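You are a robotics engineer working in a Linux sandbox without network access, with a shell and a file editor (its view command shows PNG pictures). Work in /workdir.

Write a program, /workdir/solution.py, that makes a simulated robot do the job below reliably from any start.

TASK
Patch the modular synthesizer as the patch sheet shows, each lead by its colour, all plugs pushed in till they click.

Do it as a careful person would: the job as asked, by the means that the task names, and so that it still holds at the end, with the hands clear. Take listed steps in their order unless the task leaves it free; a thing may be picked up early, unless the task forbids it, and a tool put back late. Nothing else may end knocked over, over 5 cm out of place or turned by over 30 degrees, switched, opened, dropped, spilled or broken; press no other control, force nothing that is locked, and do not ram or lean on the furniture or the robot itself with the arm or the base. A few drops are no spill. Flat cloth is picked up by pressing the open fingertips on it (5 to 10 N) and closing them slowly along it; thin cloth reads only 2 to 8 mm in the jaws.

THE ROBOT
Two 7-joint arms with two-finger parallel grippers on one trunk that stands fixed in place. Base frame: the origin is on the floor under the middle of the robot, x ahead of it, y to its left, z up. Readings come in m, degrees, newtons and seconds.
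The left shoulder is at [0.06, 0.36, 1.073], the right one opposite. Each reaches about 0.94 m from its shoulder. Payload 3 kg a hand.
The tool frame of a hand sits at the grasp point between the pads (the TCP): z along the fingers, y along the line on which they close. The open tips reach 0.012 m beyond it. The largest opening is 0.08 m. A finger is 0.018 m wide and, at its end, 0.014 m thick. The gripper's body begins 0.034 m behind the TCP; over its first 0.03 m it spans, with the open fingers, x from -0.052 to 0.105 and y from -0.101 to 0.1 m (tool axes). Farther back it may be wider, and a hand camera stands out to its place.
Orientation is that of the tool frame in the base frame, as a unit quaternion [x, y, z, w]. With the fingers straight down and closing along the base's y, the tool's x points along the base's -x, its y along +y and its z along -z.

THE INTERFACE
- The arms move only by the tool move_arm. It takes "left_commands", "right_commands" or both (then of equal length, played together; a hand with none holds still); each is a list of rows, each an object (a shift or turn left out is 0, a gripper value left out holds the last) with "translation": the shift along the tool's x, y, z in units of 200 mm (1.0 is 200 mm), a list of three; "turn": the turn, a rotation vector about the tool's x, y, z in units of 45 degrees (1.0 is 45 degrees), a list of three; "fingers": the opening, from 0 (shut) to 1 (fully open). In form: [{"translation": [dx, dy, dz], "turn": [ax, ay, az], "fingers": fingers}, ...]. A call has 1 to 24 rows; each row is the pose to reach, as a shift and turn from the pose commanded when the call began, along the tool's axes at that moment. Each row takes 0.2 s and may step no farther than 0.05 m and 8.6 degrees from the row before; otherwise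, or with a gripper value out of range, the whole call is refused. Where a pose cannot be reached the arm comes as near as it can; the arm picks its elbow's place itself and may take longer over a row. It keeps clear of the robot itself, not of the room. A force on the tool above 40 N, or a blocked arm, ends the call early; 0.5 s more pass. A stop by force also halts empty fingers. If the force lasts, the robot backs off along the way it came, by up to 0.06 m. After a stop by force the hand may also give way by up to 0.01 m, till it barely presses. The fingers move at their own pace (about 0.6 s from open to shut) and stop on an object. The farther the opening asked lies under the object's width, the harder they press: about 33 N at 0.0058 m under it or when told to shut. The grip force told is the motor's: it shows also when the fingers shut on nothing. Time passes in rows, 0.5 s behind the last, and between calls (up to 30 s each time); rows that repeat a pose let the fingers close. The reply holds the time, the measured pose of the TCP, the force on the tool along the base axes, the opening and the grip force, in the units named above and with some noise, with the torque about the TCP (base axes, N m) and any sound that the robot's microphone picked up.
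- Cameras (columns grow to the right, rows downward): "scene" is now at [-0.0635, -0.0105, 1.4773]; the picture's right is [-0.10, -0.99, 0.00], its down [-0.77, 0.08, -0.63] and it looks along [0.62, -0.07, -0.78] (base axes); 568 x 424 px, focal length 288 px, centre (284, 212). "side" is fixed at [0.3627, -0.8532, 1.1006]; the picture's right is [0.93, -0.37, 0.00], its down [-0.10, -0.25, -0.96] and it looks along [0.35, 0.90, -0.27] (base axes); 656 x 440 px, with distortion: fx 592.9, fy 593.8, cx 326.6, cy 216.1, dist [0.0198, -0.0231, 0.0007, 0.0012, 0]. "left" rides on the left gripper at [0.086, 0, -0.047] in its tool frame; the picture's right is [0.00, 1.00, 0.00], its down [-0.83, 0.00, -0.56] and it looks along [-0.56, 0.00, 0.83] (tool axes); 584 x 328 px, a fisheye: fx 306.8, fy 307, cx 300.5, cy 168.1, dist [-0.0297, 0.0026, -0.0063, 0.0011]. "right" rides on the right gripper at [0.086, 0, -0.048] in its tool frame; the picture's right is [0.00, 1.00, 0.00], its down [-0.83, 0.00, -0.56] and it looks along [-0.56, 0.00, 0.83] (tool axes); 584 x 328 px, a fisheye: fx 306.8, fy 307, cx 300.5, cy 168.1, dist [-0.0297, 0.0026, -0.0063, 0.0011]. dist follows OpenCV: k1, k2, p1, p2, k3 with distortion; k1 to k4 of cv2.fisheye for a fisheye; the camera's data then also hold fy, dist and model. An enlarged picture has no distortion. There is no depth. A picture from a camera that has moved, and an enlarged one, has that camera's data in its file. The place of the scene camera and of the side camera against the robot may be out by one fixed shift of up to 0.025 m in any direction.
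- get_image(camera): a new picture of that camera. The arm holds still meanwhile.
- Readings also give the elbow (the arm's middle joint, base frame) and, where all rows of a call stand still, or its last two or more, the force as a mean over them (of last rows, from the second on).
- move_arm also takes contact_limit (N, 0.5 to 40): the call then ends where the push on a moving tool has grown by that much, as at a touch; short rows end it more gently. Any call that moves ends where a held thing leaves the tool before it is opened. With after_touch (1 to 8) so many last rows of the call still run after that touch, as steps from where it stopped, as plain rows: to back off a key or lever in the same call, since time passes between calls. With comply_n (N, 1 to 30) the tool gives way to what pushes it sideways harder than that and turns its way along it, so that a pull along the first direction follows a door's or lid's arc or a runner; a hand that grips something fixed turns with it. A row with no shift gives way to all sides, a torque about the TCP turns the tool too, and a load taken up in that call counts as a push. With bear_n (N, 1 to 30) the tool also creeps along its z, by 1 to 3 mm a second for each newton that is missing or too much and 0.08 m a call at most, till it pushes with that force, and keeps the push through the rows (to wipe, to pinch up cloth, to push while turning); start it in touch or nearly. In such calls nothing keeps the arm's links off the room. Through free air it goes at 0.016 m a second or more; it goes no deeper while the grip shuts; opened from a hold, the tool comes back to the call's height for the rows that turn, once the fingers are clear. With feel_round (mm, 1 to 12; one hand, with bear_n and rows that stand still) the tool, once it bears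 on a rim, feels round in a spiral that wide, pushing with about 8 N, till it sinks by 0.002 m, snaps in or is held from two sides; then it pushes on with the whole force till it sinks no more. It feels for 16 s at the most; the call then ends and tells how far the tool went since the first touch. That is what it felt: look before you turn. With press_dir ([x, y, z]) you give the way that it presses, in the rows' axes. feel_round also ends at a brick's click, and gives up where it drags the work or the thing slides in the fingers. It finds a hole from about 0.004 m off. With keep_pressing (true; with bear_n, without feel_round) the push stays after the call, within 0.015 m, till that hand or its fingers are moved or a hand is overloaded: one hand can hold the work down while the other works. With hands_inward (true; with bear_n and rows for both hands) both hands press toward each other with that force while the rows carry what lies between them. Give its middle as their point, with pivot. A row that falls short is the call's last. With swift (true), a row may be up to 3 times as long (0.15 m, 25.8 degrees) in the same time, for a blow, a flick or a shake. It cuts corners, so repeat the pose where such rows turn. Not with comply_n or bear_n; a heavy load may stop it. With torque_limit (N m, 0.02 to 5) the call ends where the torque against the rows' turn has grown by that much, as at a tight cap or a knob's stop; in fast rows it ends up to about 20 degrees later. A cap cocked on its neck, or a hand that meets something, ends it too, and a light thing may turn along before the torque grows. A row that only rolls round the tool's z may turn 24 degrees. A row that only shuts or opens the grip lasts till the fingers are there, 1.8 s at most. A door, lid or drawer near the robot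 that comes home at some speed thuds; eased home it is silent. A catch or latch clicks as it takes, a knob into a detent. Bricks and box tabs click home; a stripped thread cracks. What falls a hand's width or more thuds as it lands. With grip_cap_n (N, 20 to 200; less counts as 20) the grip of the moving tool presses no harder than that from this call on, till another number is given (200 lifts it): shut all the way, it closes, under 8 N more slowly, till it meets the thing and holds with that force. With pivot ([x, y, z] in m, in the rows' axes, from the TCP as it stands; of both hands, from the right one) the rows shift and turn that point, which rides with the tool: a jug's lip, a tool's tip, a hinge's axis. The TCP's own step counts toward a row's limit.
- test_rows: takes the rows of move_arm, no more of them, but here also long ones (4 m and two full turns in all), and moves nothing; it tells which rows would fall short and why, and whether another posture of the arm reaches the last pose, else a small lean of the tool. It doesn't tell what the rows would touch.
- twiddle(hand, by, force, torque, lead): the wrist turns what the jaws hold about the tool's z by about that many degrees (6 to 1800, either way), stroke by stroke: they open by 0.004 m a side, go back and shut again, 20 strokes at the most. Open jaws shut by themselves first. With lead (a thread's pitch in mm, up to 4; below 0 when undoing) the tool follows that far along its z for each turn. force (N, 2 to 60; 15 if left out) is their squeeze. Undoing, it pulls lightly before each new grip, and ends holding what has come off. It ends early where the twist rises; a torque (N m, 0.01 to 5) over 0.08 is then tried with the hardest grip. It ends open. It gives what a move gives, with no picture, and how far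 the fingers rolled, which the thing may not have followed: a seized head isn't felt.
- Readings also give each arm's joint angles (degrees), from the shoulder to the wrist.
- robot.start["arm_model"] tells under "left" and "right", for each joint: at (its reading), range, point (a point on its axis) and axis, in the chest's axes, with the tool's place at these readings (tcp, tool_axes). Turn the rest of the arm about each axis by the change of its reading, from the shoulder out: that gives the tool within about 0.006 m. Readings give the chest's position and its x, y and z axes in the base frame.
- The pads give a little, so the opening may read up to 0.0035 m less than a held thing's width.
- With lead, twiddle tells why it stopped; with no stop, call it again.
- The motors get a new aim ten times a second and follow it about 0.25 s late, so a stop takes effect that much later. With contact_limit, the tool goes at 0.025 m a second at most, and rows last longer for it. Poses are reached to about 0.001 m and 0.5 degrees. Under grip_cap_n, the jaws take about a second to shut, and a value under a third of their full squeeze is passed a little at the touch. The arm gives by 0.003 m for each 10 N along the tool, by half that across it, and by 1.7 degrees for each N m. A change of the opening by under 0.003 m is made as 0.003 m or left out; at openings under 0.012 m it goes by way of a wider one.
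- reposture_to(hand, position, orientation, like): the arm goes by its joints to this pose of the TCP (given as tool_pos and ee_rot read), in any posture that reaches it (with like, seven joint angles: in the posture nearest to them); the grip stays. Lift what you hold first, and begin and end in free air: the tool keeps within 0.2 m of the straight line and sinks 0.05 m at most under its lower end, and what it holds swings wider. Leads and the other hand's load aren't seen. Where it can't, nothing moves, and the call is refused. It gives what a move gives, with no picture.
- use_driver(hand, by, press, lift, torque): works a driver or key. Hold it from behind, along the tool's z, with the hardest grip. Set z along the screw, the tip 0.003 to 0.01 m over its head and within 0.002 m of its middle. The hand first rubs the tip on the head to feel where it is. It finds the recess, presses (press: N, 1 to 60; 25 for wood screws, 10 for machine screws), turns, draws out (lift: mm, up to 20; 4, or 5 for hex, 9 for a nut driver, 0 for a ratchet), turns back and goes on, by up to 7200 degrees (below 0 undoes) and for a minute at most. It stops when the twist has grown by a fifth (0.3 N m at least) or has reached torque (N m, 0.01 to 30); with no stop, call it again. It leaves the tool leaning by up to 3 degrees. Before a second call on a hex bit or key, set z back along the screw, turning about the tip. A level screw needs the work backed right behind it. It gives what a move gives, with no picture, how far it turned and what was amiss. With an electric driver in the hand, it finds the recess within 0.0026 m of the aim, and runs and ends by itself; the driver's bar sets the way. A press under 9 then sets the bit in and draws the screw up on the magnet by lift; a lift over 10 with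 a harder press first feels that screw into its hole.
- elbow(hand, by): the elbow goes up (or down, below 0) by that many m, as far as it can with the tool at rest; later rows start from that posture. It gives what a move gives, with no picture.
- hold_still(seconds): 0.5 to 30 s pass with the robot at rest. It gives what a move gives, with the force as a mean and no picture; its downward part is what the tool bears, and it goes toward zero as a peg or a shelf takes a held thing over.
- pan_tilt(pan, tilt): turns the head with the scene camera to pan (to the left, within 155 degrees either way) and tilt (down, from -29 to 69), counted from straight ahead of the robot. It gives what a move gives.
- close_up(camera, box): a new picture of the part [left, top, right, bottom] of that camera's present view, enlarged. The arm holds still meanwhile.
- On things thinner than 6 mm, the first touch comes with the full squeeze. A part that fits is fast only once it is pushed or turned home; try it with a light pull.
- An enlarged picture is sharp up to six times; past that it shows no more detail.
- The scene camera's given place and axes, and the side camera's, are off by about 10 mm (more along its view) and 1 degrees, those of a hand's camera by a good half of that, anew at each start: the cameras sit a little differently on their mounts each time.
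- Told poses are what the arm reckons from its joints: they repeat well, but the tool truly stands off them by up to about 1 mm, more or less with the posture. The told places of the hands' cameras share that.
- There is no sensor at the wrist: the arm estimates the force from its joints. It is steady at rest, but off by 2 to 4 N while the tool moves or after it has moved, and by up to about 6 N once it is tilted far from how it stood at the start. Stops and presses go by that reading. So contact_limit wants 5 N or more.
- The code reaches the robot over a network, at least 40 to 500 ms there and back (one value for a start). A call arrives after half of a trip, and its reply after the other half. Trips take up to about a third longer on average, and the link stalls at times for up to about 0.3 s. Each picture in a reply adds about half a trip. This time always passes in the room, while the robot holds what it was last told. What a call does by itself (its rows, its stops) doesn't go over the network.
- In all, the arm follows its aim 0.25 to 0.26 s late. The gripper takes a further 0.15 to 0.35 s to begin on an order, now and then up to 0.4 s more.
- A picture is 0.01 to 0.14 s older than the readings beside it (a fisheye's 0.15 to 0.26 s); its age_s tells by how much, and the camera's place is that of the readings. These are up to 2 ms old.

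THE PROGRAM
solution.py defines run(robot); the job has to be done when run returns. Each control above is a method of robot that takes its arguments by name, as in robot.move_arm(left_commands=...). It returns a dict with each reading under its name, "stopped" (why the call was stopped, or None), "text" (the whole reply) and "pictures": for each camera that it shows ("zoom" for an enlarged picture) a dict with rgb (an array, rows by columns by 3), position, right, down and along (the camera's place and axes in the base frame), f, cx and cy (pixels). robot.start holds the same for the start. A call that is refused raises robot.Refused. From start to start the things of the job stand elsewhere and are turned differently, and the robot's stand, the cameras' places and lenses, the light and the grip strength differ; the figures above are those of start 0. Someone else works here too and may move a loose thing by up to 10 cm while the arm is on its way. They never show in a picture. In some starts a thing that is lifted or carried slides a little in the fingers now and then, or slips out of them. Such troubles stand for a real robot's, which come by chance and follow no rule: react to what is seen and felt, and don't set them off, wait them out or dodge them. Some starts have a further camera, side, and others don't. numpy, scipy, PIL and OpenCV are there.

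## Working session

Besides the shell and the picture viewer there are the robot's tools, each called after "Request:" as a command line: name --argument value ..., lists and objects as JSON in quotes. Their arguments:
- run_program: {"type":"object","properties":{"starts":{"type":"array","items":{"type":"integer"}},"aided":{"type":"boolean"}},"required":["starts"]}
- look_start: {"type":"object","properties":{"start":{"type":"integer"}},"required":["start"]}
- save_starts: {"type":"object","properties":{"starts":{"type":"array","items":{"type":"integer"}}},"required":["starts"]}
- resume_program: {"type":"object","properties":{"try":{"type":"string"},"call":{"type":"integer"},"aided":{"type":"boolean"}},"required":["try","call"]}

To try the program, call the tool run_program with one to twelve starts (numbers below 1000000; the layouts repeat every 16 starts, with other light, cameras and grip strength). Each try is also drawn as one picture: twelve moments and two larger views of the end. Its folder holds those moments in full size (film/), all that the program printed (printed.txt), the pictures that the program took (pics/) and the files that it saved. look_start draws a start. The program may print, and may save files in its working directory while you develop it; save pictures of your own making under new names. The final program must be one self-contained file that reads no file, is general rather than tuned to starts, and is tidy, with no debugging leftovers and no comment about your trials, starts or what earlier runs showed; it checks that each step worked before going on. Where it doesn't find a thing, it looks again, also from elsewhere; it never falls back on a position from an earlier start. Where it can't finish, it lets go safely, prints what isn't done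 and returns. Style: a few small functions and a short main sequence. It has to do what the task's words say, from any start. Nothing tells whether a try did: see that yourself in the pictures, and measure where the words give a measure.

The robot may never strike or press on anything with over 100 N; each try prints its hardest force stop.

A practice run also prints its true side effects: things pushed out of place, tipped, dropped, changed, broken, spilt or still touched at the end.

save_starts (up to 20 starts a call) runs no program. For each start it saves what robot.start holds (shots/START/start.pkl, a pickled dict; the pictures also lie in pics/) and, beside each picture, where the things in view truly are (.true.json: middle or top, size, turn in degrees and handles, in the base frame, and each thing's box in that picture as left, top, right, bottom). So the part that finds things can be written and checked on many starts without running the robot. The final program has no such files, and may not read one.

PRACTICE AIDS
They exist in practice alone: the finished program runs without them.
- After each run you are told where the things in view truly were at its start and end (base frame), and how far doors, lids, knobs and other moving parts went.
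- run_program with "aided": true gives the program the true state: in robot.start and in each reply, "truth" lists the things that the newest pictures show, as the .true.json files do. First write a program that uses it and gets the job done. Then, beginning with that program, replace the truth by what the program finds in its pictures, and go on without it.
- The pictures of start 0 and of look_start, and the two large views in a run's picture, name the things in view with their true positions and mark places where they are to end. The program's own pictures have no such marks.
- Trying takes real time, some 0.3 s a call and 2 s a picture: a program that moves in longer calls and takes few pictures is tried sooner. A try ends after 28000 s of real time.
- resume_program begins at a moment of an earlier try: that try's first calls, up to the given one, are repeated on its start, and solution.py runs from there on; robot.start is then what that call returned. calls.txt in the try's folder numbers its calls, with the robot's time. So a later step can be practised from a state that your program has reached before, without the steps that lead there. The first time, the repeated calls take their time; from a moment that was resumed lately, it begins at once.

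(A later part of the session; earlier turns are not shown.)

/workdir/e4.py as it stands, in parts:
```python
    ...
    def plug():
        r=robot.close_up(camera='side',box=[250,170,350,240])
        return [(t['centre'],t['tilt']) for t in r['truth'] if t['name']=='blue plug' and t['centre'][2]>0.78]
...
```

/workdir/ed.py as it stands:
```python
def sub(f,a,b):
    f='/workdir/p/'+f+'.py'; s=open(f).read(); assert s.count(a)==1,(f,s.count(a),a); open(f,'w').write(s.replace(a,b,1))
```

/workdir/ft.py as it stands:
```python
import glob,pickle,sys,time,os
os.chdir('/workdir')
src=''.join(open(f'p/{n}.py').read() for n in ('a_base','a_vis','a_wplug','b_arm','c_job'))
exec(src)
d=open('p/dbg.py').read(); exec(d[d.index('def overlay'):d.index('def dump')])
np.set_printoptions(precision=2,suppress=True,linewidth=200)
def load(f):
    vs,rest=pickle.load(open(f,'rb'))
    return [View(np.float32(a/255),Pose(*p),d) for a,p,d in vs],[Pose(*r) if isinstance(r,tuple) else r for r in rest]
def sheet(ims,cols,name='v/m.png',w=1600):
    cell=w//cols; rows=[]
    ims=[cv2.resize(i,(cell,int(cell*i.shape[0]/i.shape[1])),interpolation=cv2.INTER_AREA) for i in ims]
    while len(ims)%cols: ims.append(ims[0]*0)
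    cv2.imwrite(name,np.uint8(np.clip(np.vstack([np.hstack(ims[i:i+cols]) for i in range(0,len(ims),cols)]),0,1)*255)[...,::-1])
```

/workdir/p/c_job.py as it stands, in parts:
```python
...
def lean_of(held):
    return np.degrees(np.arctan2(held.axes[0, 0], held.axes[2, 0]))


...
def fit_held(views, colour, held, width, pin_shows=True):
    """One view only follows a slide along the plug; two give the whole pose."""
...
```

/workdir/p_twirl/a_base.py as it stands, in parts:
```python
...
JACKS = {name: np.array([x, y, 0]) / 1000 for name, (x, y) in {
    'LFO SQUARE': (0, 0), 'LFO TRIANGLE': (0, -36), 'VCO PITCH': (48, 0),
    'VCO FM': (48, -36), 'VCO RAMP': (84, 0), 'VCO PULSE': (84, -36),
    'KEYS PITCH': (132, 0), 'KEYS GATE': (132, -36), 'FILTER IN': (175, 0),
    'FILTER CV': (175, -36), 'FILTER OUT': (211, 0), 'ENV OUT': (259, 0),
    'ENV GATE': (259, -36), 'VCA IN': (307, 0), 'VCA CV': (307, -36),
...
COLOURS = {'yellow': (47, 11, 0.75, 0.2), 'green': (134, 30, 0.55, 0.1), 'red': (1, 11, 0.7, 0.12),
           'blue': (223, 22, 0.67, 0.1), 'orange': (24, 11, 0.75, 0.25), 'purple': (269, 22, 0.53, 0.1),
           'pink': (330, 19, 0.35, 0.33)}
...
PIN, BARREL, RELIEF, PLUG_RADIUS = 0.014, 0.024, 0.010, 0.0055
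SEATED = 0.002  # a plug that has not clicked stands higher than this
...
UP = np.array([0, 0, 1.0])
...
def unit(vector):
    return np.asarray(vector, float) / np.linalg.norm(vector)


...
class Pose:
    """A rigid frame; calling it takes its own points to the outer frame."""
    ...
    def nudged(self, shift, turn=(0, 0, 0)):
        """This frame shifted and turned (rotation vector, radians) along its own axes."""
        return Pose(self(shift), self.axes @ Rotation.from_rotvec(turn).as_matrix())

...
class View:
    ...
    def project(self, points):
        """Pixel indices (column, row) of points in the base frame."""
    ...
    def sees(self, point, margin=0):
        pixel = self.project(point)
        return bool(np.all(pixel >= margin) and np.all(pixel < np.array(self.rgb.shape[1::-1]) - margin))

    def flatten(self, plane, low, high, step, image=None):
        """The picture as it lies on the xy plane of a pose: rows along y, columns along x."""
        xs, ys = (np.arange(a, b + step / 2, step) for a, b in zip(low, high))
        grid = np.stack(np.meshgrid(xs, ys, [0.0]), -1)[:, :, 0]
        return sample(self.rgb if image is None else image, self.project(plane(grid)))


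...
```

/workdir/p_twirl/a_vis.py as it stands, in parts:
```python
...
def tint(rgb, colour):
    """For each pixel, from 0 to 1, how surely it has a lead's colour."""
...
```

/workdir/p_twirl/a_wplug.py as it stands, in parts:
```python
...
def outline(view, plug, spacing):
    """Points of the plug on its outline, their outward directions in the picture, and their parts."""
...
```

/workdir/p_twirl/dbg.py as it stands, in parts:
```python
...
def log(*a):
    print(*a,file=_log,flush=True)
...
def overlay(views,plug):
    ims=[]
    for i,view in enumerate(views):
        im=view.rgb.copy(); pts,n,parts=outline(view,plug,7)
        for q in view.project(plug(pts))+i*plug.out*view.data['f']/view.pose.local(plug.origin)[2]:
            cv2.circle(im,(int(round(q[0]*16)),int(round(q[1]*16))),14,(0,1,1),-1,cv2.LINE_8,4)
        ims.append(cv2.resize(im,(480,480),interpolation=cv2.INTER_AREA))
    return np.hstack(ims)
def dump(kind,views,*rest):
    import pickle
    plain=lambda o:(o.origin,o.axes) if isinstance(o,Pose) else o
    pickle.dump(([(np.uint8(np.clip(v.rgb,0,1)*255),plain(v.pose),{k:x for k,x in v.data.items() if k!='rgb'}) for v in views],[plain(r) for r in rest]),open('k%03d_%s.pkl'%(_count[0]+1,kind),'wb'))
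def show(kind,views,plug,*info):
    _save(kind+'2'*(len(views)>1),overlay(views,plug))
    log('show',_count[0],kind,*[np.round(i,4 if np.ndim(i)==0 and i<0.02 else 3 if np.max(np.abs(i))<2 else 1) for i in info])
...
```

View /workdir/v/m.png

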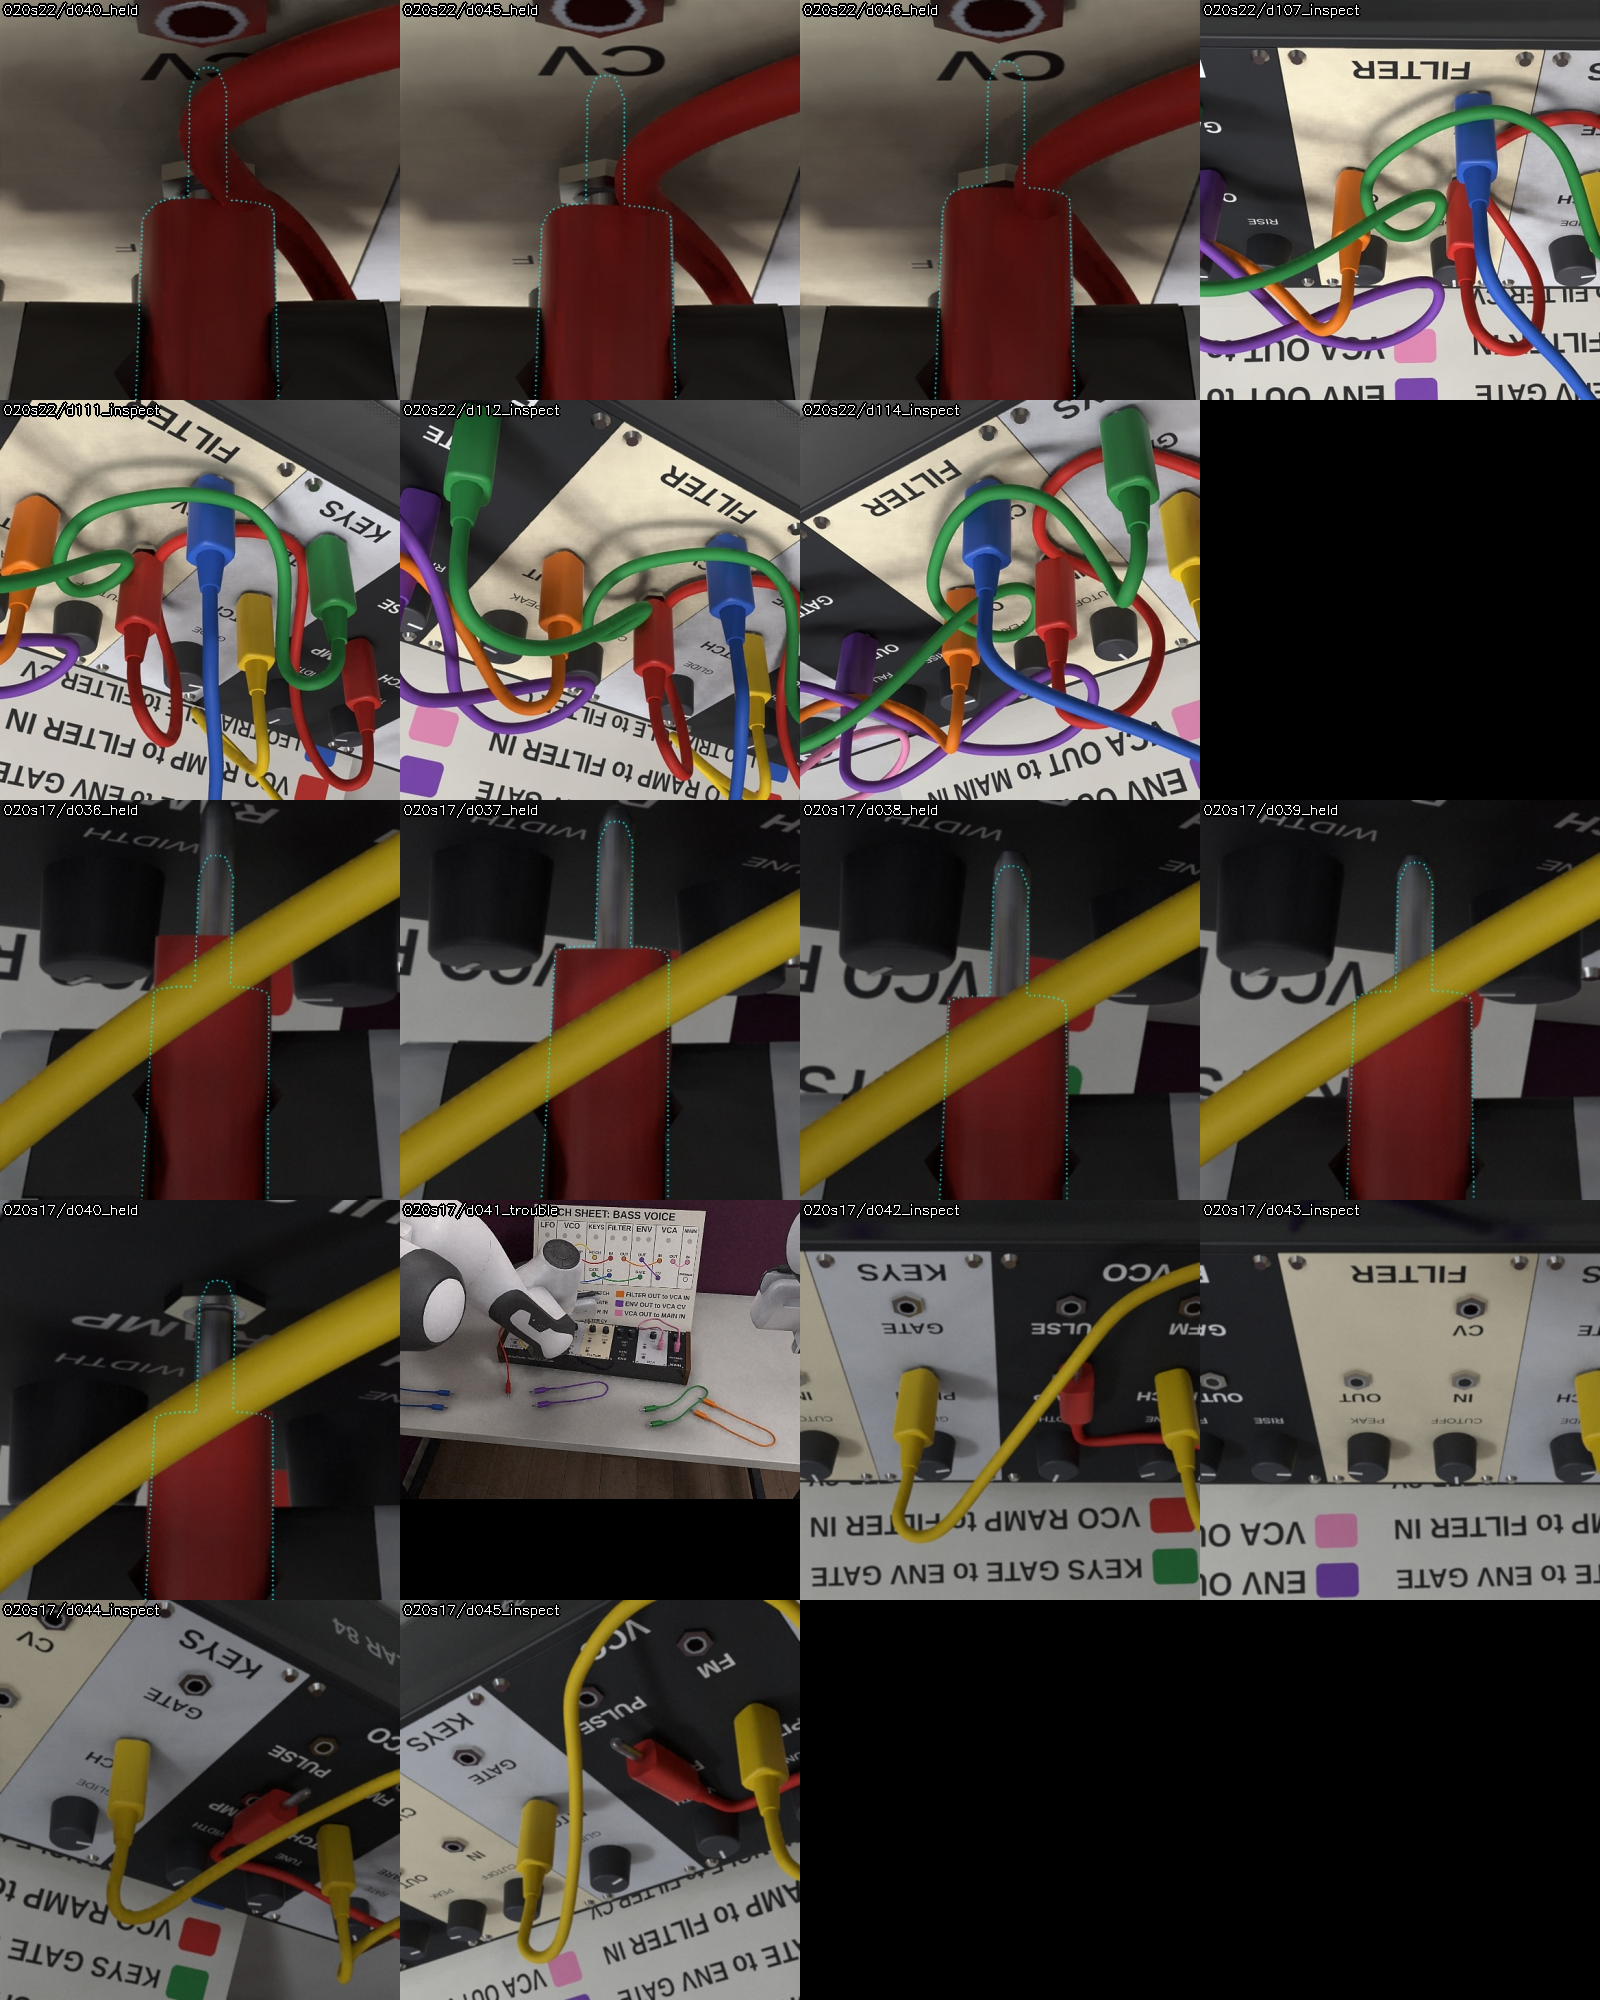

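```bash
cd /workdir && cat > t11.py <<'EOF'
from ft import *
def ends(view, jack, colour):
    toward, step, tints = unit((view.pose.origin - jack) * [1, 1, 0]), 0.0004, tint(view.rgb, colour)
    middle = Pose(jack, np.c_[np.cross(UP, toward), UP, toward])
    front = view.flatten(middle.nudged([0, 0, PLUG_RADIUS]), [-0.003, -0.002], [0.003, 0.04], step, tints).mean(1) > 0.6
    wide = view.flatten(middle, [-0.008, 0], [0.008, 0.045], step, tints).sum(1) * step > 0.0095
    feet = [row * step - 0.002 for row in range(35) if front[row:row + 8].all() and front[row:row + 55].mean() > 0.6]
    if not feet or wide.sum() < 20: return None
    top = step * (46 + np.argmin(np.r_[wide[50:], False]))
    return feet[0]*1000,(top-BARREL)*1000
import collections
res=[]
for d in sorted(glob.glob('runs/02[0-3]_*')):
    for f in sorted(glob.glob(d+'/k*_inspect.pkl')):
        (v,),(panel,wanted)=load(f)
        for n,c in wanted.items():
            if v.sees(panel(JACKS[n]),40):
                e=ends(v,panel(JACKS[n]),c)
                if e: res.append((d[5:],f[-15:-12],n,*e))
pickle.dump(res,open('R.pkl','wb'))
a=np.array([r[3:] for r in res]); print(len(a)); ok=a[:,0]<2
print('foot',np.percentile(a[ok,0],[0,5,50,95,100]),'top',np.percentile(a[ok,1],[0,5,10,25,50,75,90,95,100]))
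print(np.histogram(a[ok,1]-a[ok,0],np.arange(-8,9,1.)))
for r in res:
    if r[3]>=2 or r[4]>=2: print(r[:3],round(r[3],1),round(r[4],1))
EOF
python3 t11.py
```

```text
445
foot [-2.  -1.2 -0.4  1.2  1.6] top [-5.6  -1.66 -0.8  -0.4   0.    0.4   1.2   2.   10.4 ]
(array([  0,   0,   7,   9,   2,   2,   8,  44, 279,  34,   6,   0,   2,   2,   1,   0]), array([-8., -7., -6., -5., -4., -3., -2., -1.,  0.,  1.,  2.,  3.,  4.,  5.,  6.,  7.,  8.]))
('020_start16', '094', 'VCA IN') 2.8 -4.0
('020_start17', '044', 'VCO RAMP') 4.0 -5.6
('020_start17', '106', 'FILTER IN') 4.8 0.4
('020_start17', '107', 'VCA IN') 2.0 -1.6
('020_start17', '156', 'VCO RAMP') 1.6 2.0
('020_start17', '163', 'VCO RAMP') 1.6 2.0
('020_start17', '170', 'VCO RAMP') 1.2 2.0
('020_start17', '177', 'VCA IN') 5.2 0.0
('020_start17', '177', 'VCA CV') 2.0 1.6
('020_start17', '177', 'ENV GATE') 1.6 2.4
('020_start17', '178', 'VCA OUT') 2.0 2.0
('020_start17', '178', 'MAIN IN') 2.0 1.6
('020_start17', '179', 'FILTER OUT') 1.6 2.4
('020_start17', '180', 'VCA IN') 2.4 2.4
('020_start17', '180', 'VCA CV') 2.8 3.6
('020_start17', '180', 'ENV GATE') 2.0 1.6
('020_start17', '181', 'VCA OUT') 2.0 1.2
('020_start17', '181', 'MAIN IN') 2.8 2.4
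('020_start17', '185', 'VCO RAMP') 1.6 2.0
('020_start17', '192', 'VCO RAMP') 1.6 2.0
('020_start17', '199', 'VCO RAMP') 1.6 2.0
('020_start17', '211', 'VCO RAMP') 1.2 2.0
('020_start17', '259', 'KEYS GATE') 2.0 1.6
('020_start17', '263', 'VCA OUT') 1.6 2.0
('020_start17', '263', 'VCA CV') 2.4 2.4
('020_start17', '264', 'FILTER OUT') 1.6 2.0
('020_start17', '265', 'VCA OUT') 2.0 1.6
('020_start17', '265', 'MAIN IN') 2.4 2.8
('020_start17', '265', 'VCA IN') 2.0 1.6
('020_start17', '265', 'VCA CV') 2.4 2.0
('020_start18', '115', 'FILTER IN') 3.6 -0.8
('020_start18', '115', 'FILTER CV') 3.2 -0.4
('020_start18', '118', 'FILTER CV') 2.0 0.0
('020_start19', '088', 'VCO RAMP') 2.0 0.4
('020_start19', '089', 'KEYS PITCH') 4.4 -1.6
('020_start19', '091', 'VCA IN') 3.6 -2.0
('020_start20', '093', 'VCO PITCH') 10.0 -2.0
('020_start21', '137', 'FILTER OUT') 5.6 0.4
('020_start21', '138', 'ENV OUT') 3.2 0.0
('020_start21', '139', 'VCA IN') 2.8 -0.8
('020_start21', '141', 'FILTER IN') 6.8 -0.8
('020_start22', '110', 'VCA IN') 11.6 -0.4
('020_start22', '111', 'FILTER IN') 2.0 3.6
('020_start22', '112', 'FILTER IN') 8.8 2.8
('020_start22', '114', 'FILTER IN') -0.8 4.0
('020_start22', '114', 'FILTER CV') 9.2 0.4
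('020_start24', '116', 'KEYS PITCH') 3.6 -2.4
('020_start24', '117', 'FILTER OUT') 3.6 -0.4
('020_start24', '118', 'ENV OUT') 7.2 -2.4
('020_start24', '119', 'VCA IN') 4.8 -0.8
('020_start25', '115', 'ENV OUT') 3.6 2.8
('020_start25', '116', 'VCA OUT') 3.6 -0.8
('020_start25', '116', 'VCA IN') 3.2 -2.4
('020_start28', '108', 'VCA OUT') 2.0 0.4
('020_start28', '108', 'VCA IN') 5.2 -2.0
('020_start29', '129', 'ENV OUT') 0.0 2.4
('020_start29', '132', 'VCO RAMP') 10.4 0.4
('020_start30', '089', 'FILTER IN') 2.8 -1.2
('021_start16', '060', 'VCO RAMP') -0.8 8.4
('021_start16', '063', 'MAIN IN') 0.0 5.2
('021_start16', '063', 'VCA IN') 0.4 6.0
('021_start18', '066', 'FILTER OUT') 1.6 2.4
('021_start18', '067', 'MAIN IN') 9.6 0.8
('021_start19', '058', 'VCO RAMP') -0.8 10.4
('021_start19', '061', 'VCA IN') -1.2 5.2
('022_start16', '060', 'VCO PITCH') 0.0 4.0
('022_start18', '074', 'KEYS PITCH') -0.8 2.0
('023_start18', '066', 'MAIN IN') 2.0 0.0
```

```bash
cd /workdir && cat > e.py <<'EOF'
from ed import sub
sub('a_vis', '''    if not feet or wide.sum() < 20:
        return None
    if feet[0] < SEATED:
        return feet[0]
    top = step * (46 + np.argmin(np.r_[wide[50:], False]))
    return min(feet[0], top - BARREL) if wide[50:58].all() else None
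''', '''    top = step * (46 + np.argmin(np.r_[wide[50:], False])) - BARREL
    return (feet[0] + top) / 2 if feet and wide[50] and abs(top - feet[0]) < 0.0021 else None
''')
sub('a_vis', "by its barrel's two ends; None if that does not show.", "if its barrel's two ends show and agree; else None.")
sub('a_wplug', '''    """How far along each normal the plug's edge lies, and how clearly it shows (0 to 1)."""
''', '''    """How far along each normal the plug's edge lies, and how clearly it shows (0 to 1).

    `tints` is 1 on the plug's colour and -1 on other leads, whose edges do not count.
    """
''')
sub('a_wplug', '''before - after > 0.35, before < 0.5)
''', '''before - after > 0.35, before < 0.5) & (np.minimum(before, after) > -0.3)
''')
sub('a_wplug', '''    tints, out = [tint(view.rgb, colour) for view in views], np.zeros(2)
''', '''    tints = [tint(view.rgb, colour) - cv2.dilate(tint(view.rgb, *set(COLOURS) - {colour}), np.ones((3, 3))) for view in views]
    out = np.zeros(2)
''')
sub('a_vis', '''def tint(rgb, colour):
    """For each pixel, from 0 to 1, how surely it has a lead's colour."""
    hue, saturation, value = cv2.split(cv2.cvtColor(rgb, cv2.COLOR_RGB2HSV))
    middle, tolerance, full, darkest = COLOURS[colour]
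    off = np.abs((hue - middle + 180) % 360 - 180)
    margins = [(tolerance - off) / 4, (saturation / full - 0.5) / 0.3, (value - darkest) / 0.06]
    return np.clip(np.min(margins, 0) + 0.5, 0, 1).astype(np.float32)
''', '''def tint(rgb, *colours):
    """For each pixel, from 0 to 1, how surely it has one of these leads' colours."""
    hue, saturation, value = cv2.split(cv2.cvtColor(rgb, cv2.COLOR_RGB2HSV))
    margins = [np.min([(tolerance - np.abs((hue - middle + 180) % 360 - 180)) / 4,
                       (saturation / full - 0.5) / 0.3, (value - darkest) / 0.06], 0)
               for middle, tolerance, full, darkest in map(COLOURS.get, colours)]
    return np.clip(np.max(margins, 0) + 0.5, 0, 1).astype(np.float32)
''')
sub('c_job', "np.max([tint(view.rgb, colour) for colour in colours], 0))", "tint(view.rgb, *colours))")
EOF
python3 e.py; cat > t12.py <<'EOF'
from ft import *
import re
res=[]
for d in sorted(glob.glob('runs/'+sys.argv[1]))[int(sys.argv[2])::2]:
    L=[l for l in open(d+'/log.txt') if not l.startswith('   ')]
    info={int(l.split()[1]):(float(l.split()[3]),L[i+1].startswith('gap')) for i,l in enumerate(L) if re.match(r'show \d+ held',l)}
    for f in sorted(glob.glob(d+'/k*_held.pkl')):
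        views,(colour,held,width,plug)=load(f); q0,push=info[int(f[-12:-9])]
        p,q=fit_held(views,colour,held,width,not push)
        res.append((f,len(views),colour,q0,q,np.linalg.norm(p([PIN,0,0])-plug([PIN,0,0]))*1000,push))
pickle.dump(res,open('R%s.pkl'%sys.argv[2],'wb'))
EOF
export OMP_NUM_THREADS=1; time (python3 t12.py '020_*' 0 & python3 t12.py '020_*' 1; wait); cat > t13.py <<'EOF'
import pickle,numpy as np
R=pickle.load(open('R0.pkl','rb'))+pickle.load(open('R1.pkl','rb'))
for n in (1,2):
    a=np.array([r[3:6] for r in R if r[1]==n]); print(n,len(a),np.percentile(a,[1,10,50,90,99],axis=0).round(2).T.tolist())
for r in sorted(R,key=lambda r:-r[5])[:24]: print(r[0][5:],r[1],r[2],np.round(r[3:6],2),r[6])
EOF
python3 t13.py
```

```text
1 535 [[0.2, 0.62, 0.93, 0.97, 0.99], [0.14, 0.52, 0.86, 0.97, 0.98], [0.0, 0.0, 0.01, 0.24, 4.14]]
2 349 [[0.27, 0.7, 0.79, 0.85, 0.89], [0.27, 0.67, 0.79, 0.85, 0.89], [0.0, 0.0, 0.02, 0.12, 0.51]]
020_start24/k053_held.pkl 2 orange [0.24 0.57 7.16] False
020_start17/k032_held.pkl 1 red [0.42 0.74 7.07] False
020_start17/k134_held.pkl 1 red [0.27 0.19 5.87] False
020_start25/k075_held.pkl 1 purple [0.69 0.66 5.8 ] True
020_start17/k130_held.pkl 1 red [0.27 0.13 5.44] False
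020_start25/k074_held.pkl 1 purple [0.64 0.52 5.01] True
020_start17/k031_held.pkl 1 red [0.62 0.55 4.31] False
020_start18/k108_held.pkl 1 blue [0.79 0.23 3.83] True
020_start17/k035_held.pkl 1 red [0.32 0.3  3.7 ] False
020_start17/k115_held.pkl 1 red [0.57 0.54 3.54] False
020_start25/k068_held.pkl 1 purple [0.7  0.46 3.43] True
020_start17/k125_held.pkl 1 red [0.33 0.43 3.38] True
020_start17/k034_held.pkl 1 red [0.43 0.47 3.06] False
020_start17/k131_held.pkl 1 red [0.24 0.12 2.99] True
020_start17/k121_held.pkl 1 red [0.35 0.35 2.77] True
020_start25/k067_held.pkl 1 purple [0.57 0.33 2.56] True
020_start17/k033_held.pkl 1 red [0.42 0.14 2.38] False
020_start17/k120_held.pkl 1 red [0.42 0.5  2.16] True
020_start17/k122_held.pkl 1 red [0.19 0.15 1.55] False
020_start28/k078_held.pkl 1 purple [0.67 0.64 1.42] True
020_start17/k036_held.pkl 1 red [0.44 0.39 1.25] False
020_start22/k098_held.pkl 1 blue [0.54 0.54 1.19] True
020_start17/k116_held.pkl 2 red [0.66 0.63 1.06] False
020_start21/k114_held.pkl 1 green [0.63 0.39 0.97] False
real	6m57.762s
user	11m25.863s
sys	0m6.495s
```

```bash
cd /workdir && cat > t14.py <<'EOF'
from ft import *
ims=[]
for a in sys.argv[1:]:
    r,k,push=a.split(':'); f=f'runs/{r}/k{int(k):03d}_held.pkl'
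    views,(colour,held,width,plug)=load(f)
    p,q=fit_held(views,colour,held,width,push=='0')
    im=np.ascontiguousarray(overlay(views,p)[:,:480])
    for x in views[0].project(plug(outline(views[0],plug,16)[0]))*480/views[0].rgb.shape[0]: cv2.circle(im,np.int32(x).tolist(),2,(1,1,1),-1)
    cv2.putText(im,a+' %.2f'%q,(3,16),0,0.6,(0,1,0),2); ims.append(im)
sheet(ims,4)
EOF
python3 t14.py 020_start24:53:0 020_start17:32:0 020_start17:134:0 020_start25:75:1 020_start25:74:1 020_start17:31:0 020_start18:108:1 020_start17:35:0 020_start25:68:1 020_start17:33:0 020_start28:78:1 020_start22:98:1
```

```text
(no output)
```

View /workdir/v/m.png

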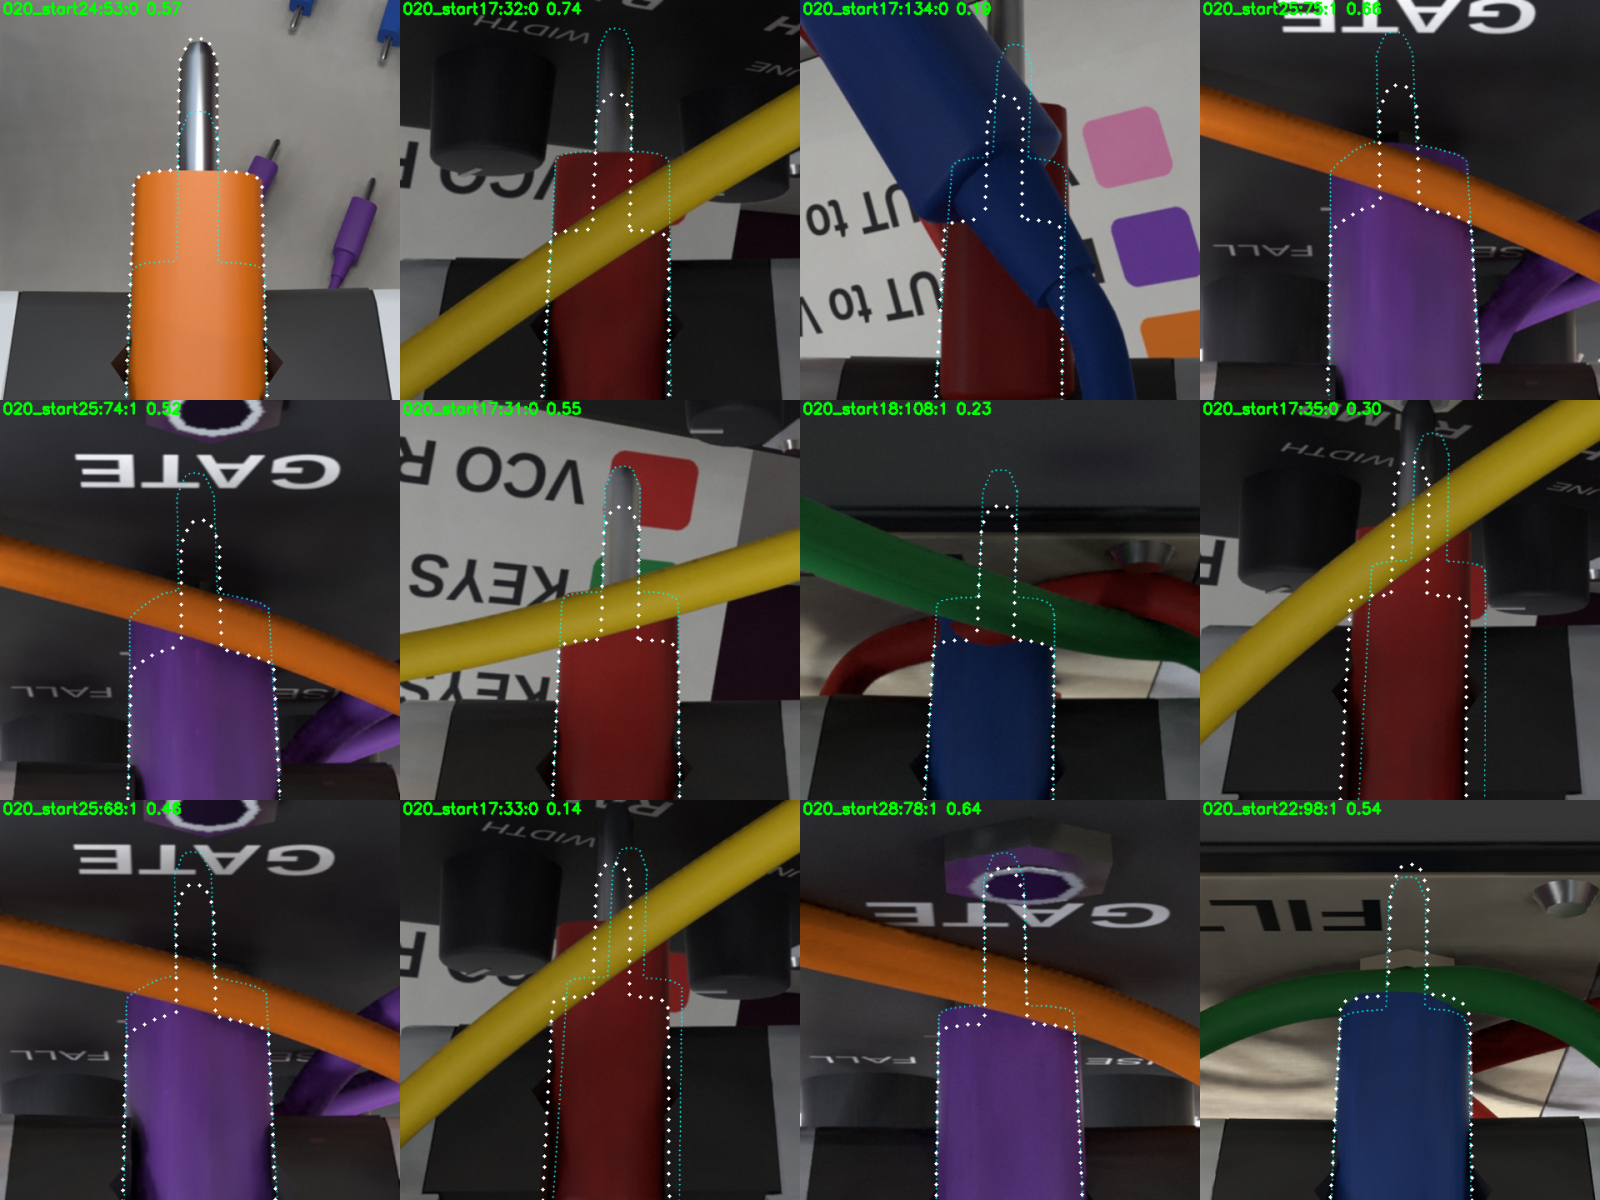

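```bash
cd /workdir && cat > t15.py <<'EOF'
from ft import *
views,(colour,held,width,plug)=load('runs/020_start24/k053_held.pkl')
p,q=fit_held(views,colour,held,width); plug.out=np.zeros(2); held.out=np.zeros(2)
print(held.origin*1000,lean_of(held),plug.origin*1000,lean_of(plug),p.origin*1000,lean_of(p),p.out*1000,q)
sheet([overlay(views,x) for x in (held,plug,p)],2)
EOF
python3 t15.py; grep -B12 -A14 '^show 53 ' runs/020_start24/log.txt | cut -c1-150
```

```text
[ 9.66 -0.28 19.28] 25.041169251590627 [12.23  0.56 19.64] 23.25367005382036 [ 9.21  0.51 13.15] 24.73600776403129 [-0.45  0.03] 0.5739191173681263
    ok  right t=711.4 at [0.6276, -0.1636, 1.0718] F [0.3, -0.2, -2.4] w 0.0098 q [16, 10, -5, 107, 28, 67, 75] el [0.19, -0.33, 1.37]  [-75.0, -25.0,
    ok  right t=713.4 at [0.6088, -0.0414, 1.0814] F [0.5, 1.5, -3.1] w 0.0098 q [24, 9, 1, 110, 35, 53, 94] el [0.18, -0.31, 1.37]  [-90.0, -30.0, 0.
    ok  left t=719.2 at [0.5076, 0.0959, 1.1068] F [1.6, -0.3, 4.7] w 0.0224 q [9, -3, -1, 139, 96, 84, -137] el [0.13, 0.35, 1.39]  [-90.0, 90.0, 0.0
show 52 held 0.337 [10.1 -0.3 15.5] 74.0 [23.5  0.2 19.4] 0.0098 [-2.1 -0.5]
    ok  left t=722.1 at [0.6075, 0.0358, 1.0713] F [2.0, 0.4, 4.9] w 0.0224 q [12, 17, 2, 118, 100, 80, -136] el [0.23, 0.32, 1.35]  [-90.0, 90.0, 0.0
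    ok  left t=723.4 at [0.6094, -0.0095, 1.0755] F [2.9, -0.4, 4.9] w 0.0224 q [15, 19, 4, 115, 102, 75, -136] el [0.23, 0.31, 1.35]  [-90.0, 90.0, 0
    ok  left t=724.6 at [0.608, -0.0098, 1.0755] F [0.1, 0.0, 4.0] w 0.0022 q [15, 19, 4, 116, 102, 75, -136] el [0.23, 0.31, 1.35]  [-90.0, 90.0, 0.0
    ok  right t=725.9 at [0.6089, -0.0413, 1.0814] F [0.1, -0.8, -3.9] w 0.0218 q [24, 9, 1, 110, 35, 53, 95] el [0.18, -0.31, 1.37]  [-90.0, -30.0, 0
    ok  right t=728.1 at [0.6085, -0.0458, 1.0671] F [1.1, -0.4, -1.8] w 0.0218 q [11, 14, 3, 118, 90, 71, 49] el [0.21, -0.33, 1.36]  [-90.0, -79.0, 
    ok  right t=729.4 at [0.6089, -0.0461, 1.0671] F [4.0, -0.4, -2.9] w 0.0101 q [11, 14, 3, 118, 90, 71, 49] el [0.21, -0.33, 1.36]  [-90.0, -79.0, 
    ok  left t=730.6 at [0.6082, -0.0093, 1.0753] F [2.4, -0.6, 4.5] w 0.0224 q [15, 19, 4, 115, 102, 76, -136] el [0.23, 0.31, 1.35]  [-90.0, 90.0, 0
    ok  left t=732.9 at [0.5078, 0.0962, 1.1064] F [2.2, -0.1, 4.6] w 0.0224 q [8, -3, 0, 139, 96, 84, -137] el [0.13, 0.35, 1.39]  [-90.0, 90.0, 0.0]
show 53 held 0.241 [12.2  0.6 19.6] 23.3 [17.8  0.7 32.5] 0.0101 [-0.33   0.109]
    ok  right t=741.5 at [0.6091, -0.0655, 1.0714] F [0.1, 0.3, -1.0] w 0.0101 q [26, 13, -1, 101, 11, 67, 81] el [0.2, -0.29, 1.36]  [-60.0, -10.0, 0
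    ok  right t=749.5 at [0.8017, -0.025, 0.8684] F [-0.7, 2.8, -0.6] w 0.0101 q [30, 57, -4, 65, -20, 45, 66] el [0.33, -0.21, 1.18]  [-25.0, 23.0, 0
    ok  right t=750.8 at [0.8017, -0.025, 0.8686] F [-0.4, 2.8, -0.5] w 0.0101 q [30, 57, -4, 65, -20, 45, 66] el [0.33, -0.21, 1.18]  [-25.0, 23.0, 0
jack VCA IN True 2 [ 0.5289 -0.1406  0.3323]
show 54 held 0.944 [11.8 -0.6 20.3] 22.8 [17.2 -0.6 33.2] 0.0101 [0. 0.]
    ok  right t=752.7 at [0.8006, -0.0235, 0.8326] F [-1.1, 1.2, -0.7] w 0.0101 q [30, 60, -5, 64, -20, 43, 66] el [0.34, -0.21, 1.16]  [-25.0, 23.0, 
    ok  right t=753.9 at [0.8005, -0.0238, 0.8258] F [-1.3, 2.3, 2.2] w 0.0101 q [30, 61, -5, 64, -20, 43, 67] el [0.34, -0.21, 1.15]  [-25.0, 23.0, 0
poke 0 0 [-0.3936 -0.7418 -3.4369] [-1.3  2.3  2.2]
    ok  right t=755.0 at [0.8004, -0.0237, 0.8221] F [-2.7, 2.5, 1.9] w 0.0101 q [30, 62, -5, 64, -20, 42, 67] el [0.34, -0.21, 1.15]  [-25.0, 23.0, 0
poke 0 0 [-0.5129 -0.8899 -7.1363] [-2.7  2.5  1.9]
    ok  right t=756.8 at [0.8003, -0.0238, 0.8192] F [-4.2, 1.4, 15.4] w 0.0101 q [30, 62, -5, 64, -21, 41, 67] el [0.34, -0.21, 1.15]  [-25.0, 23.0, 
push False [  0.0996  -0.1004 -10.032 ] [-4.2  1.4 15.4]
    ok  right t=757.9 at [0.8005, -0.0236, 0.8192] F [-2.8, 3.4, 1.4] w 0.0101 q [30, 62, -5, 64, -20, 42, 67] el [0.34, -0.21, 1.15]  [-25.0, 23.0, 0
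show 55 held 0.929 [11.4 -0.8 20.5] 22.9 [16.9 -0.9 33.4] 0.0101 [0. 0.]
```

View /workdir/v/m.png

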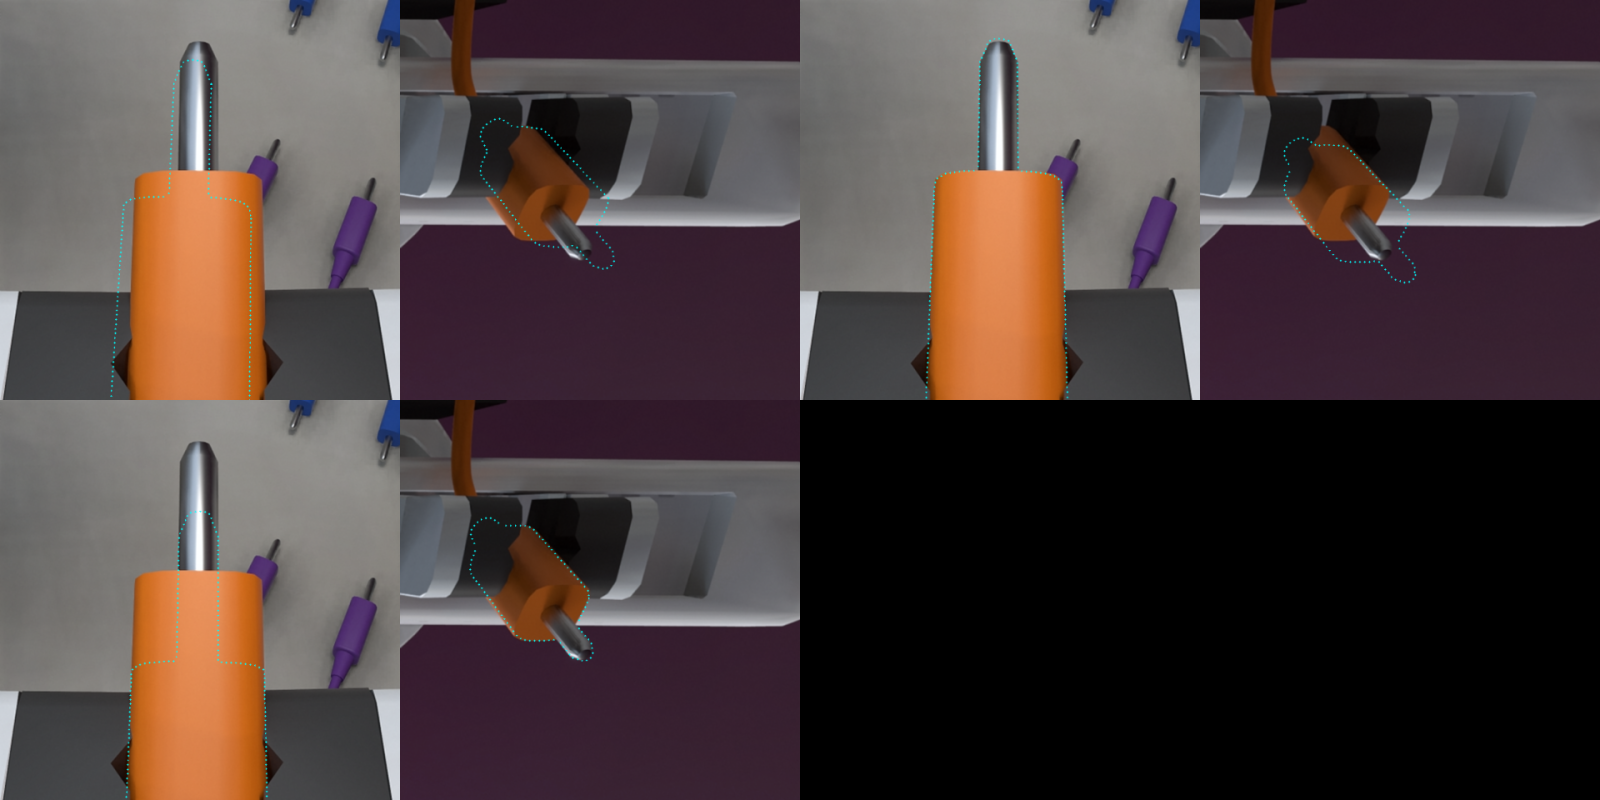

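```bash
cd /workdir && grep -H '^calibration' runs/020_*/log.txt runs/019_start24/log.txt | cut -c6-260; python3 - <<'EOF'
import glob,re,numpy as np
np.set_printoptions(precision=2,suppress=True,linewidth=200)
for d in sorted(glob.glob('runs/020_*'))+['runs/019_start24']:
    R={'left':[],'right':[]}; last=None
    for l in open(d+'/log.txt'):
        if l.startswith('   '): last=l.split()[1]
        m=re.match(r'show \d+ held (\S+) .*\[([^\]]*)\]$',l.strip())
        if m:
            o=np.array(m[2].split(),float)
            if o.any(): R[last].append([float(m[1]),*o])
    print(d[5:],*[(k,len(v),np.round(np.min(v,0)[0],2).item(),np.median(v,0).round(2).tolist(),np.std(v,0)[1:].round(2).tolist()) for k,v in R.items() if v])
EOF
```

```text
020_start16/log.txt:calibration [-0.0008 -0.0001  0.003   0.0043  0.0004  0.0128  0.0011 -0.0003 -0.0007 -0.0055 -0.0028  0.0009] [0.7808 0.1842 0.7936] -85.12622074492948 [6, 11, 7, 8, 6, 9, 6, 8] [0.0689 0.2143 0.8287]
020_start17/log.txt:calibration [ 0.0054 -0.005  -0.0068 -0.0004 -0.0031  0.0023  0.0025 -0.0012 -0.0002  0.0041  0.0027  0.0022] [0.7845 0.2213 0.7938] -93.62062963115915 [7, 10, 8, 8, 6, 8, 5, 7] [0.0578 0.2816 0.4579]
020_start18/log.txt:calibration [ 0.0056 -0.0072 -0.0056 -0.0014 -0.0105  0.0026  0.0036 -0.0025  0.0025 -0.0051 -0.0008  0.0053] [0.7919 0.3234 0.7938] -92.78843454373988 [5, 9, 6, 6, 6, 8, 5, 9] [0.071  0.2262 0.7392]
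020_start19/log.txt:calibration [-0.0046 -0.004   0.0003  0.012   0.0026  0.0084  0.0025 -0.0063  0.0044  0.0007 -0.0094 -0.0011] [0.7642 0.1864 0.7921] -91.8364083699158 [6, 10, 7, 9, 5, 9, 6, 7] [0.077  0.2131 0.8206]
020_start20/log.txt:calibration [-0.0003  0.0011  0.0079 -0.0022  0.0034 -0.0046 -0.002   0.0001 -0.0011 -0.0091 -0.0077  0.0134] [0.7886 0.1107 0.7937] -91.33104023599435 [6, 9, 6, 11, 6, 10, 7, 10] [0.0794 0.2278 0.4066]
020_start21/log.txt:calibration [-0.0037  0.0006 -0.0139  0.0057  0.0047  0.007  -0.0047 -0.0023  0.0078  0.0006  0.0014 -0.0006] [0.7329 0.1777 0.7942] -82.23928862743837 [7, 10, 7, 8, 6, 7, 6, 8] [0.0678 0.172  0.3135]
020_start22/log.txt:calibration [ 0.0013 -0.0026 -0.004  -0.0034 -0.0014  0.0056  0.0021 -0.0033 -0.0016  0.0053  0.0075 -0.0021] [0.7859 0.1206 0.7937] -93.17946686491287 [6, 9, 6, 13, 5, 8, 7, 10] [0.1057 0.377  0.9629]
020_start24/log.txt:calibration [-0.0022  0.0018  0.0089  0.0066  0.0042 -0.0157 -0.0018 -0.0033  0.0011  0.0051  0.0161 -0.009 ] [0.797  0.284  0.7916] -89.74947448961217 [5, 9, 5, 8, 5, 8, 8] [0.083  0.2874 1.1288]
020_start25/log.txt:calibration [-0.005   0.0021 -0.0001 -0.0003  0.0067  0.0067 -0.0039  0.0012 -0.0028 -0.0067 -0.0076 -0.0045] [0.7918 0.2601 0.7944] -89.01511826168539 [6, 10, 7, 10, 6, 8, 5, 7] [0.072  0.1955 0.6815]
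020_start28/log.txt:calibration [ 0.0006 -0.0018  0.0017 -0.0035  0.0058  0.0055 -0.0028 -0.0067  0.011  -0.0018 -0.0085 -0.0041] [0.7856 0.2354 0.7929] -96.4570703664987 [7, 9, 7, 11, 5, 8, 5, 6] [0.0706 0.1997 0.3476]
020_start29/log.txt:calibration [-0.0074 -0.0012 -0.0121  0.0031  0.0058 -0.0003 -0.0087  0.0032  0.0032  0.0054 -0.0005  0.0022] [0.7872 0.2355 0.7939] -96.12665925170712 [7, 10, 8, 9, 6, 8, 6, 7] [0.0925 0.2711 0.4956]
020_start30/log.txt:calibration [ 0.0018  0.0035  0.0018  0.0036 -0.0068 -0.0009  0.0024  0.0025  0.0038  0.0064 -0.0014 -0.0079] [0.7803 0.1274 0.7936] -91.61920147645345 [6, 10, 6, 8, 5, 8, 7, 10] [0.0801 0.2273 0.341 ]
019_start24/log.txt:calibration [-0.0014  0.0031  0.0074  0.0053  0.0027 -0.0132 -0.0004 -0.0019 -0.      0.0051  0.0109 -0.0074] [0.7979 0.2846 0.7936] -89.94911858159651 [5, 9, 5, 8, 5, 8, 8] [0.0494 0.167  0.8043]
020_start16 ('left', 14, 0.75, [0.79, 0.09, 0.19], [0.09, 0.08]) ('right', 14, 0.72, [0.8, 0.75, -0.2], [0.19, 0.15])
020_start17 ('left', 12, 0.72, [0.83, 0.33, 0.09], [0.29, 0.11]) ('right', 24, 0.25, [0.8, 0.32, -0.08], [0.18, 0.17])
020_start18 ('left', 6, 0.7, [0.79, -0.41, 0.2], [0.2, 0.05]) ('right', 22, 0.7, [0.81, 0.86, -0.46], [0.19, 0.45])
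020_start19 ('left', 14, 0.64, [0.73, -1.69, -1.17], [0.39, 0.9]) ('right', 14, 0.7, [0.78, 1.45, -0.65], [0.1, 0.62])
020_start20 ('left', 22, 0.7, [0.78, -0.88, -0.31], [0.17, 0.31]) ('right', 6, 0.72, [0.79, 0.16, -0.03], [0.09, 0.17])
020_start21 ('left', 16, 0.68, [0.78, -0.55, -0.23], [0.21, 0.25]) ('right', 14, 0.69, [0.81, -0.21, 0.25], [0.23, 0.16])
020_start22 ('left', 22, 0.57, [0.77, -0.96, -0.32], [0.24, 0.3]) ('right', 6, 0.72, [0.78, 0.98, -0.36], [0.07, 0.42])
020_start24 ('left', 11, 0.23, [0.34, -0.4, -0.08], [0.97, 0.31]) ('right', 18, 0.52, [0.74, 0.88, -0.46], [0.16, 0.51])
020_start25 ('left', 12, 0.76, [0.79, 0.88, 0.63], [0.27, 0.28]) ('right', 16, 0.7, [0.78, -0.5, 0.36], [0.32, 0.18])
020_start28 ('left', 14, 0.68, [0.74, -1.62, -0.91], [0.34, 0.81]) ('right', 14, 0.69, [0.83, 0.43, -0.07], [0.12, 0.22])
020_start29 ('left', 16, 0.74, [0.81, 0.51, 0.34], [0.42, 0.19]) ('right', 14, 0.68, [0.85, 0.81, -0.13], [0.16, 0.25])
020_start30 ('left', 20, 0.74, [0.85, -0.33, -0.15], [0.21, 0.28]) ('right', 8, 0.77, [0.82, 0.24, -0.13], [0.3, 0.25])
019_start24 ('left', 7, 0.26, [0.66, -1.64, -0.31], [0.54, 0.57]) ('right', 18, 0.64, [0.79, -0.79, 0.5], [0.14, 0.22])
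```

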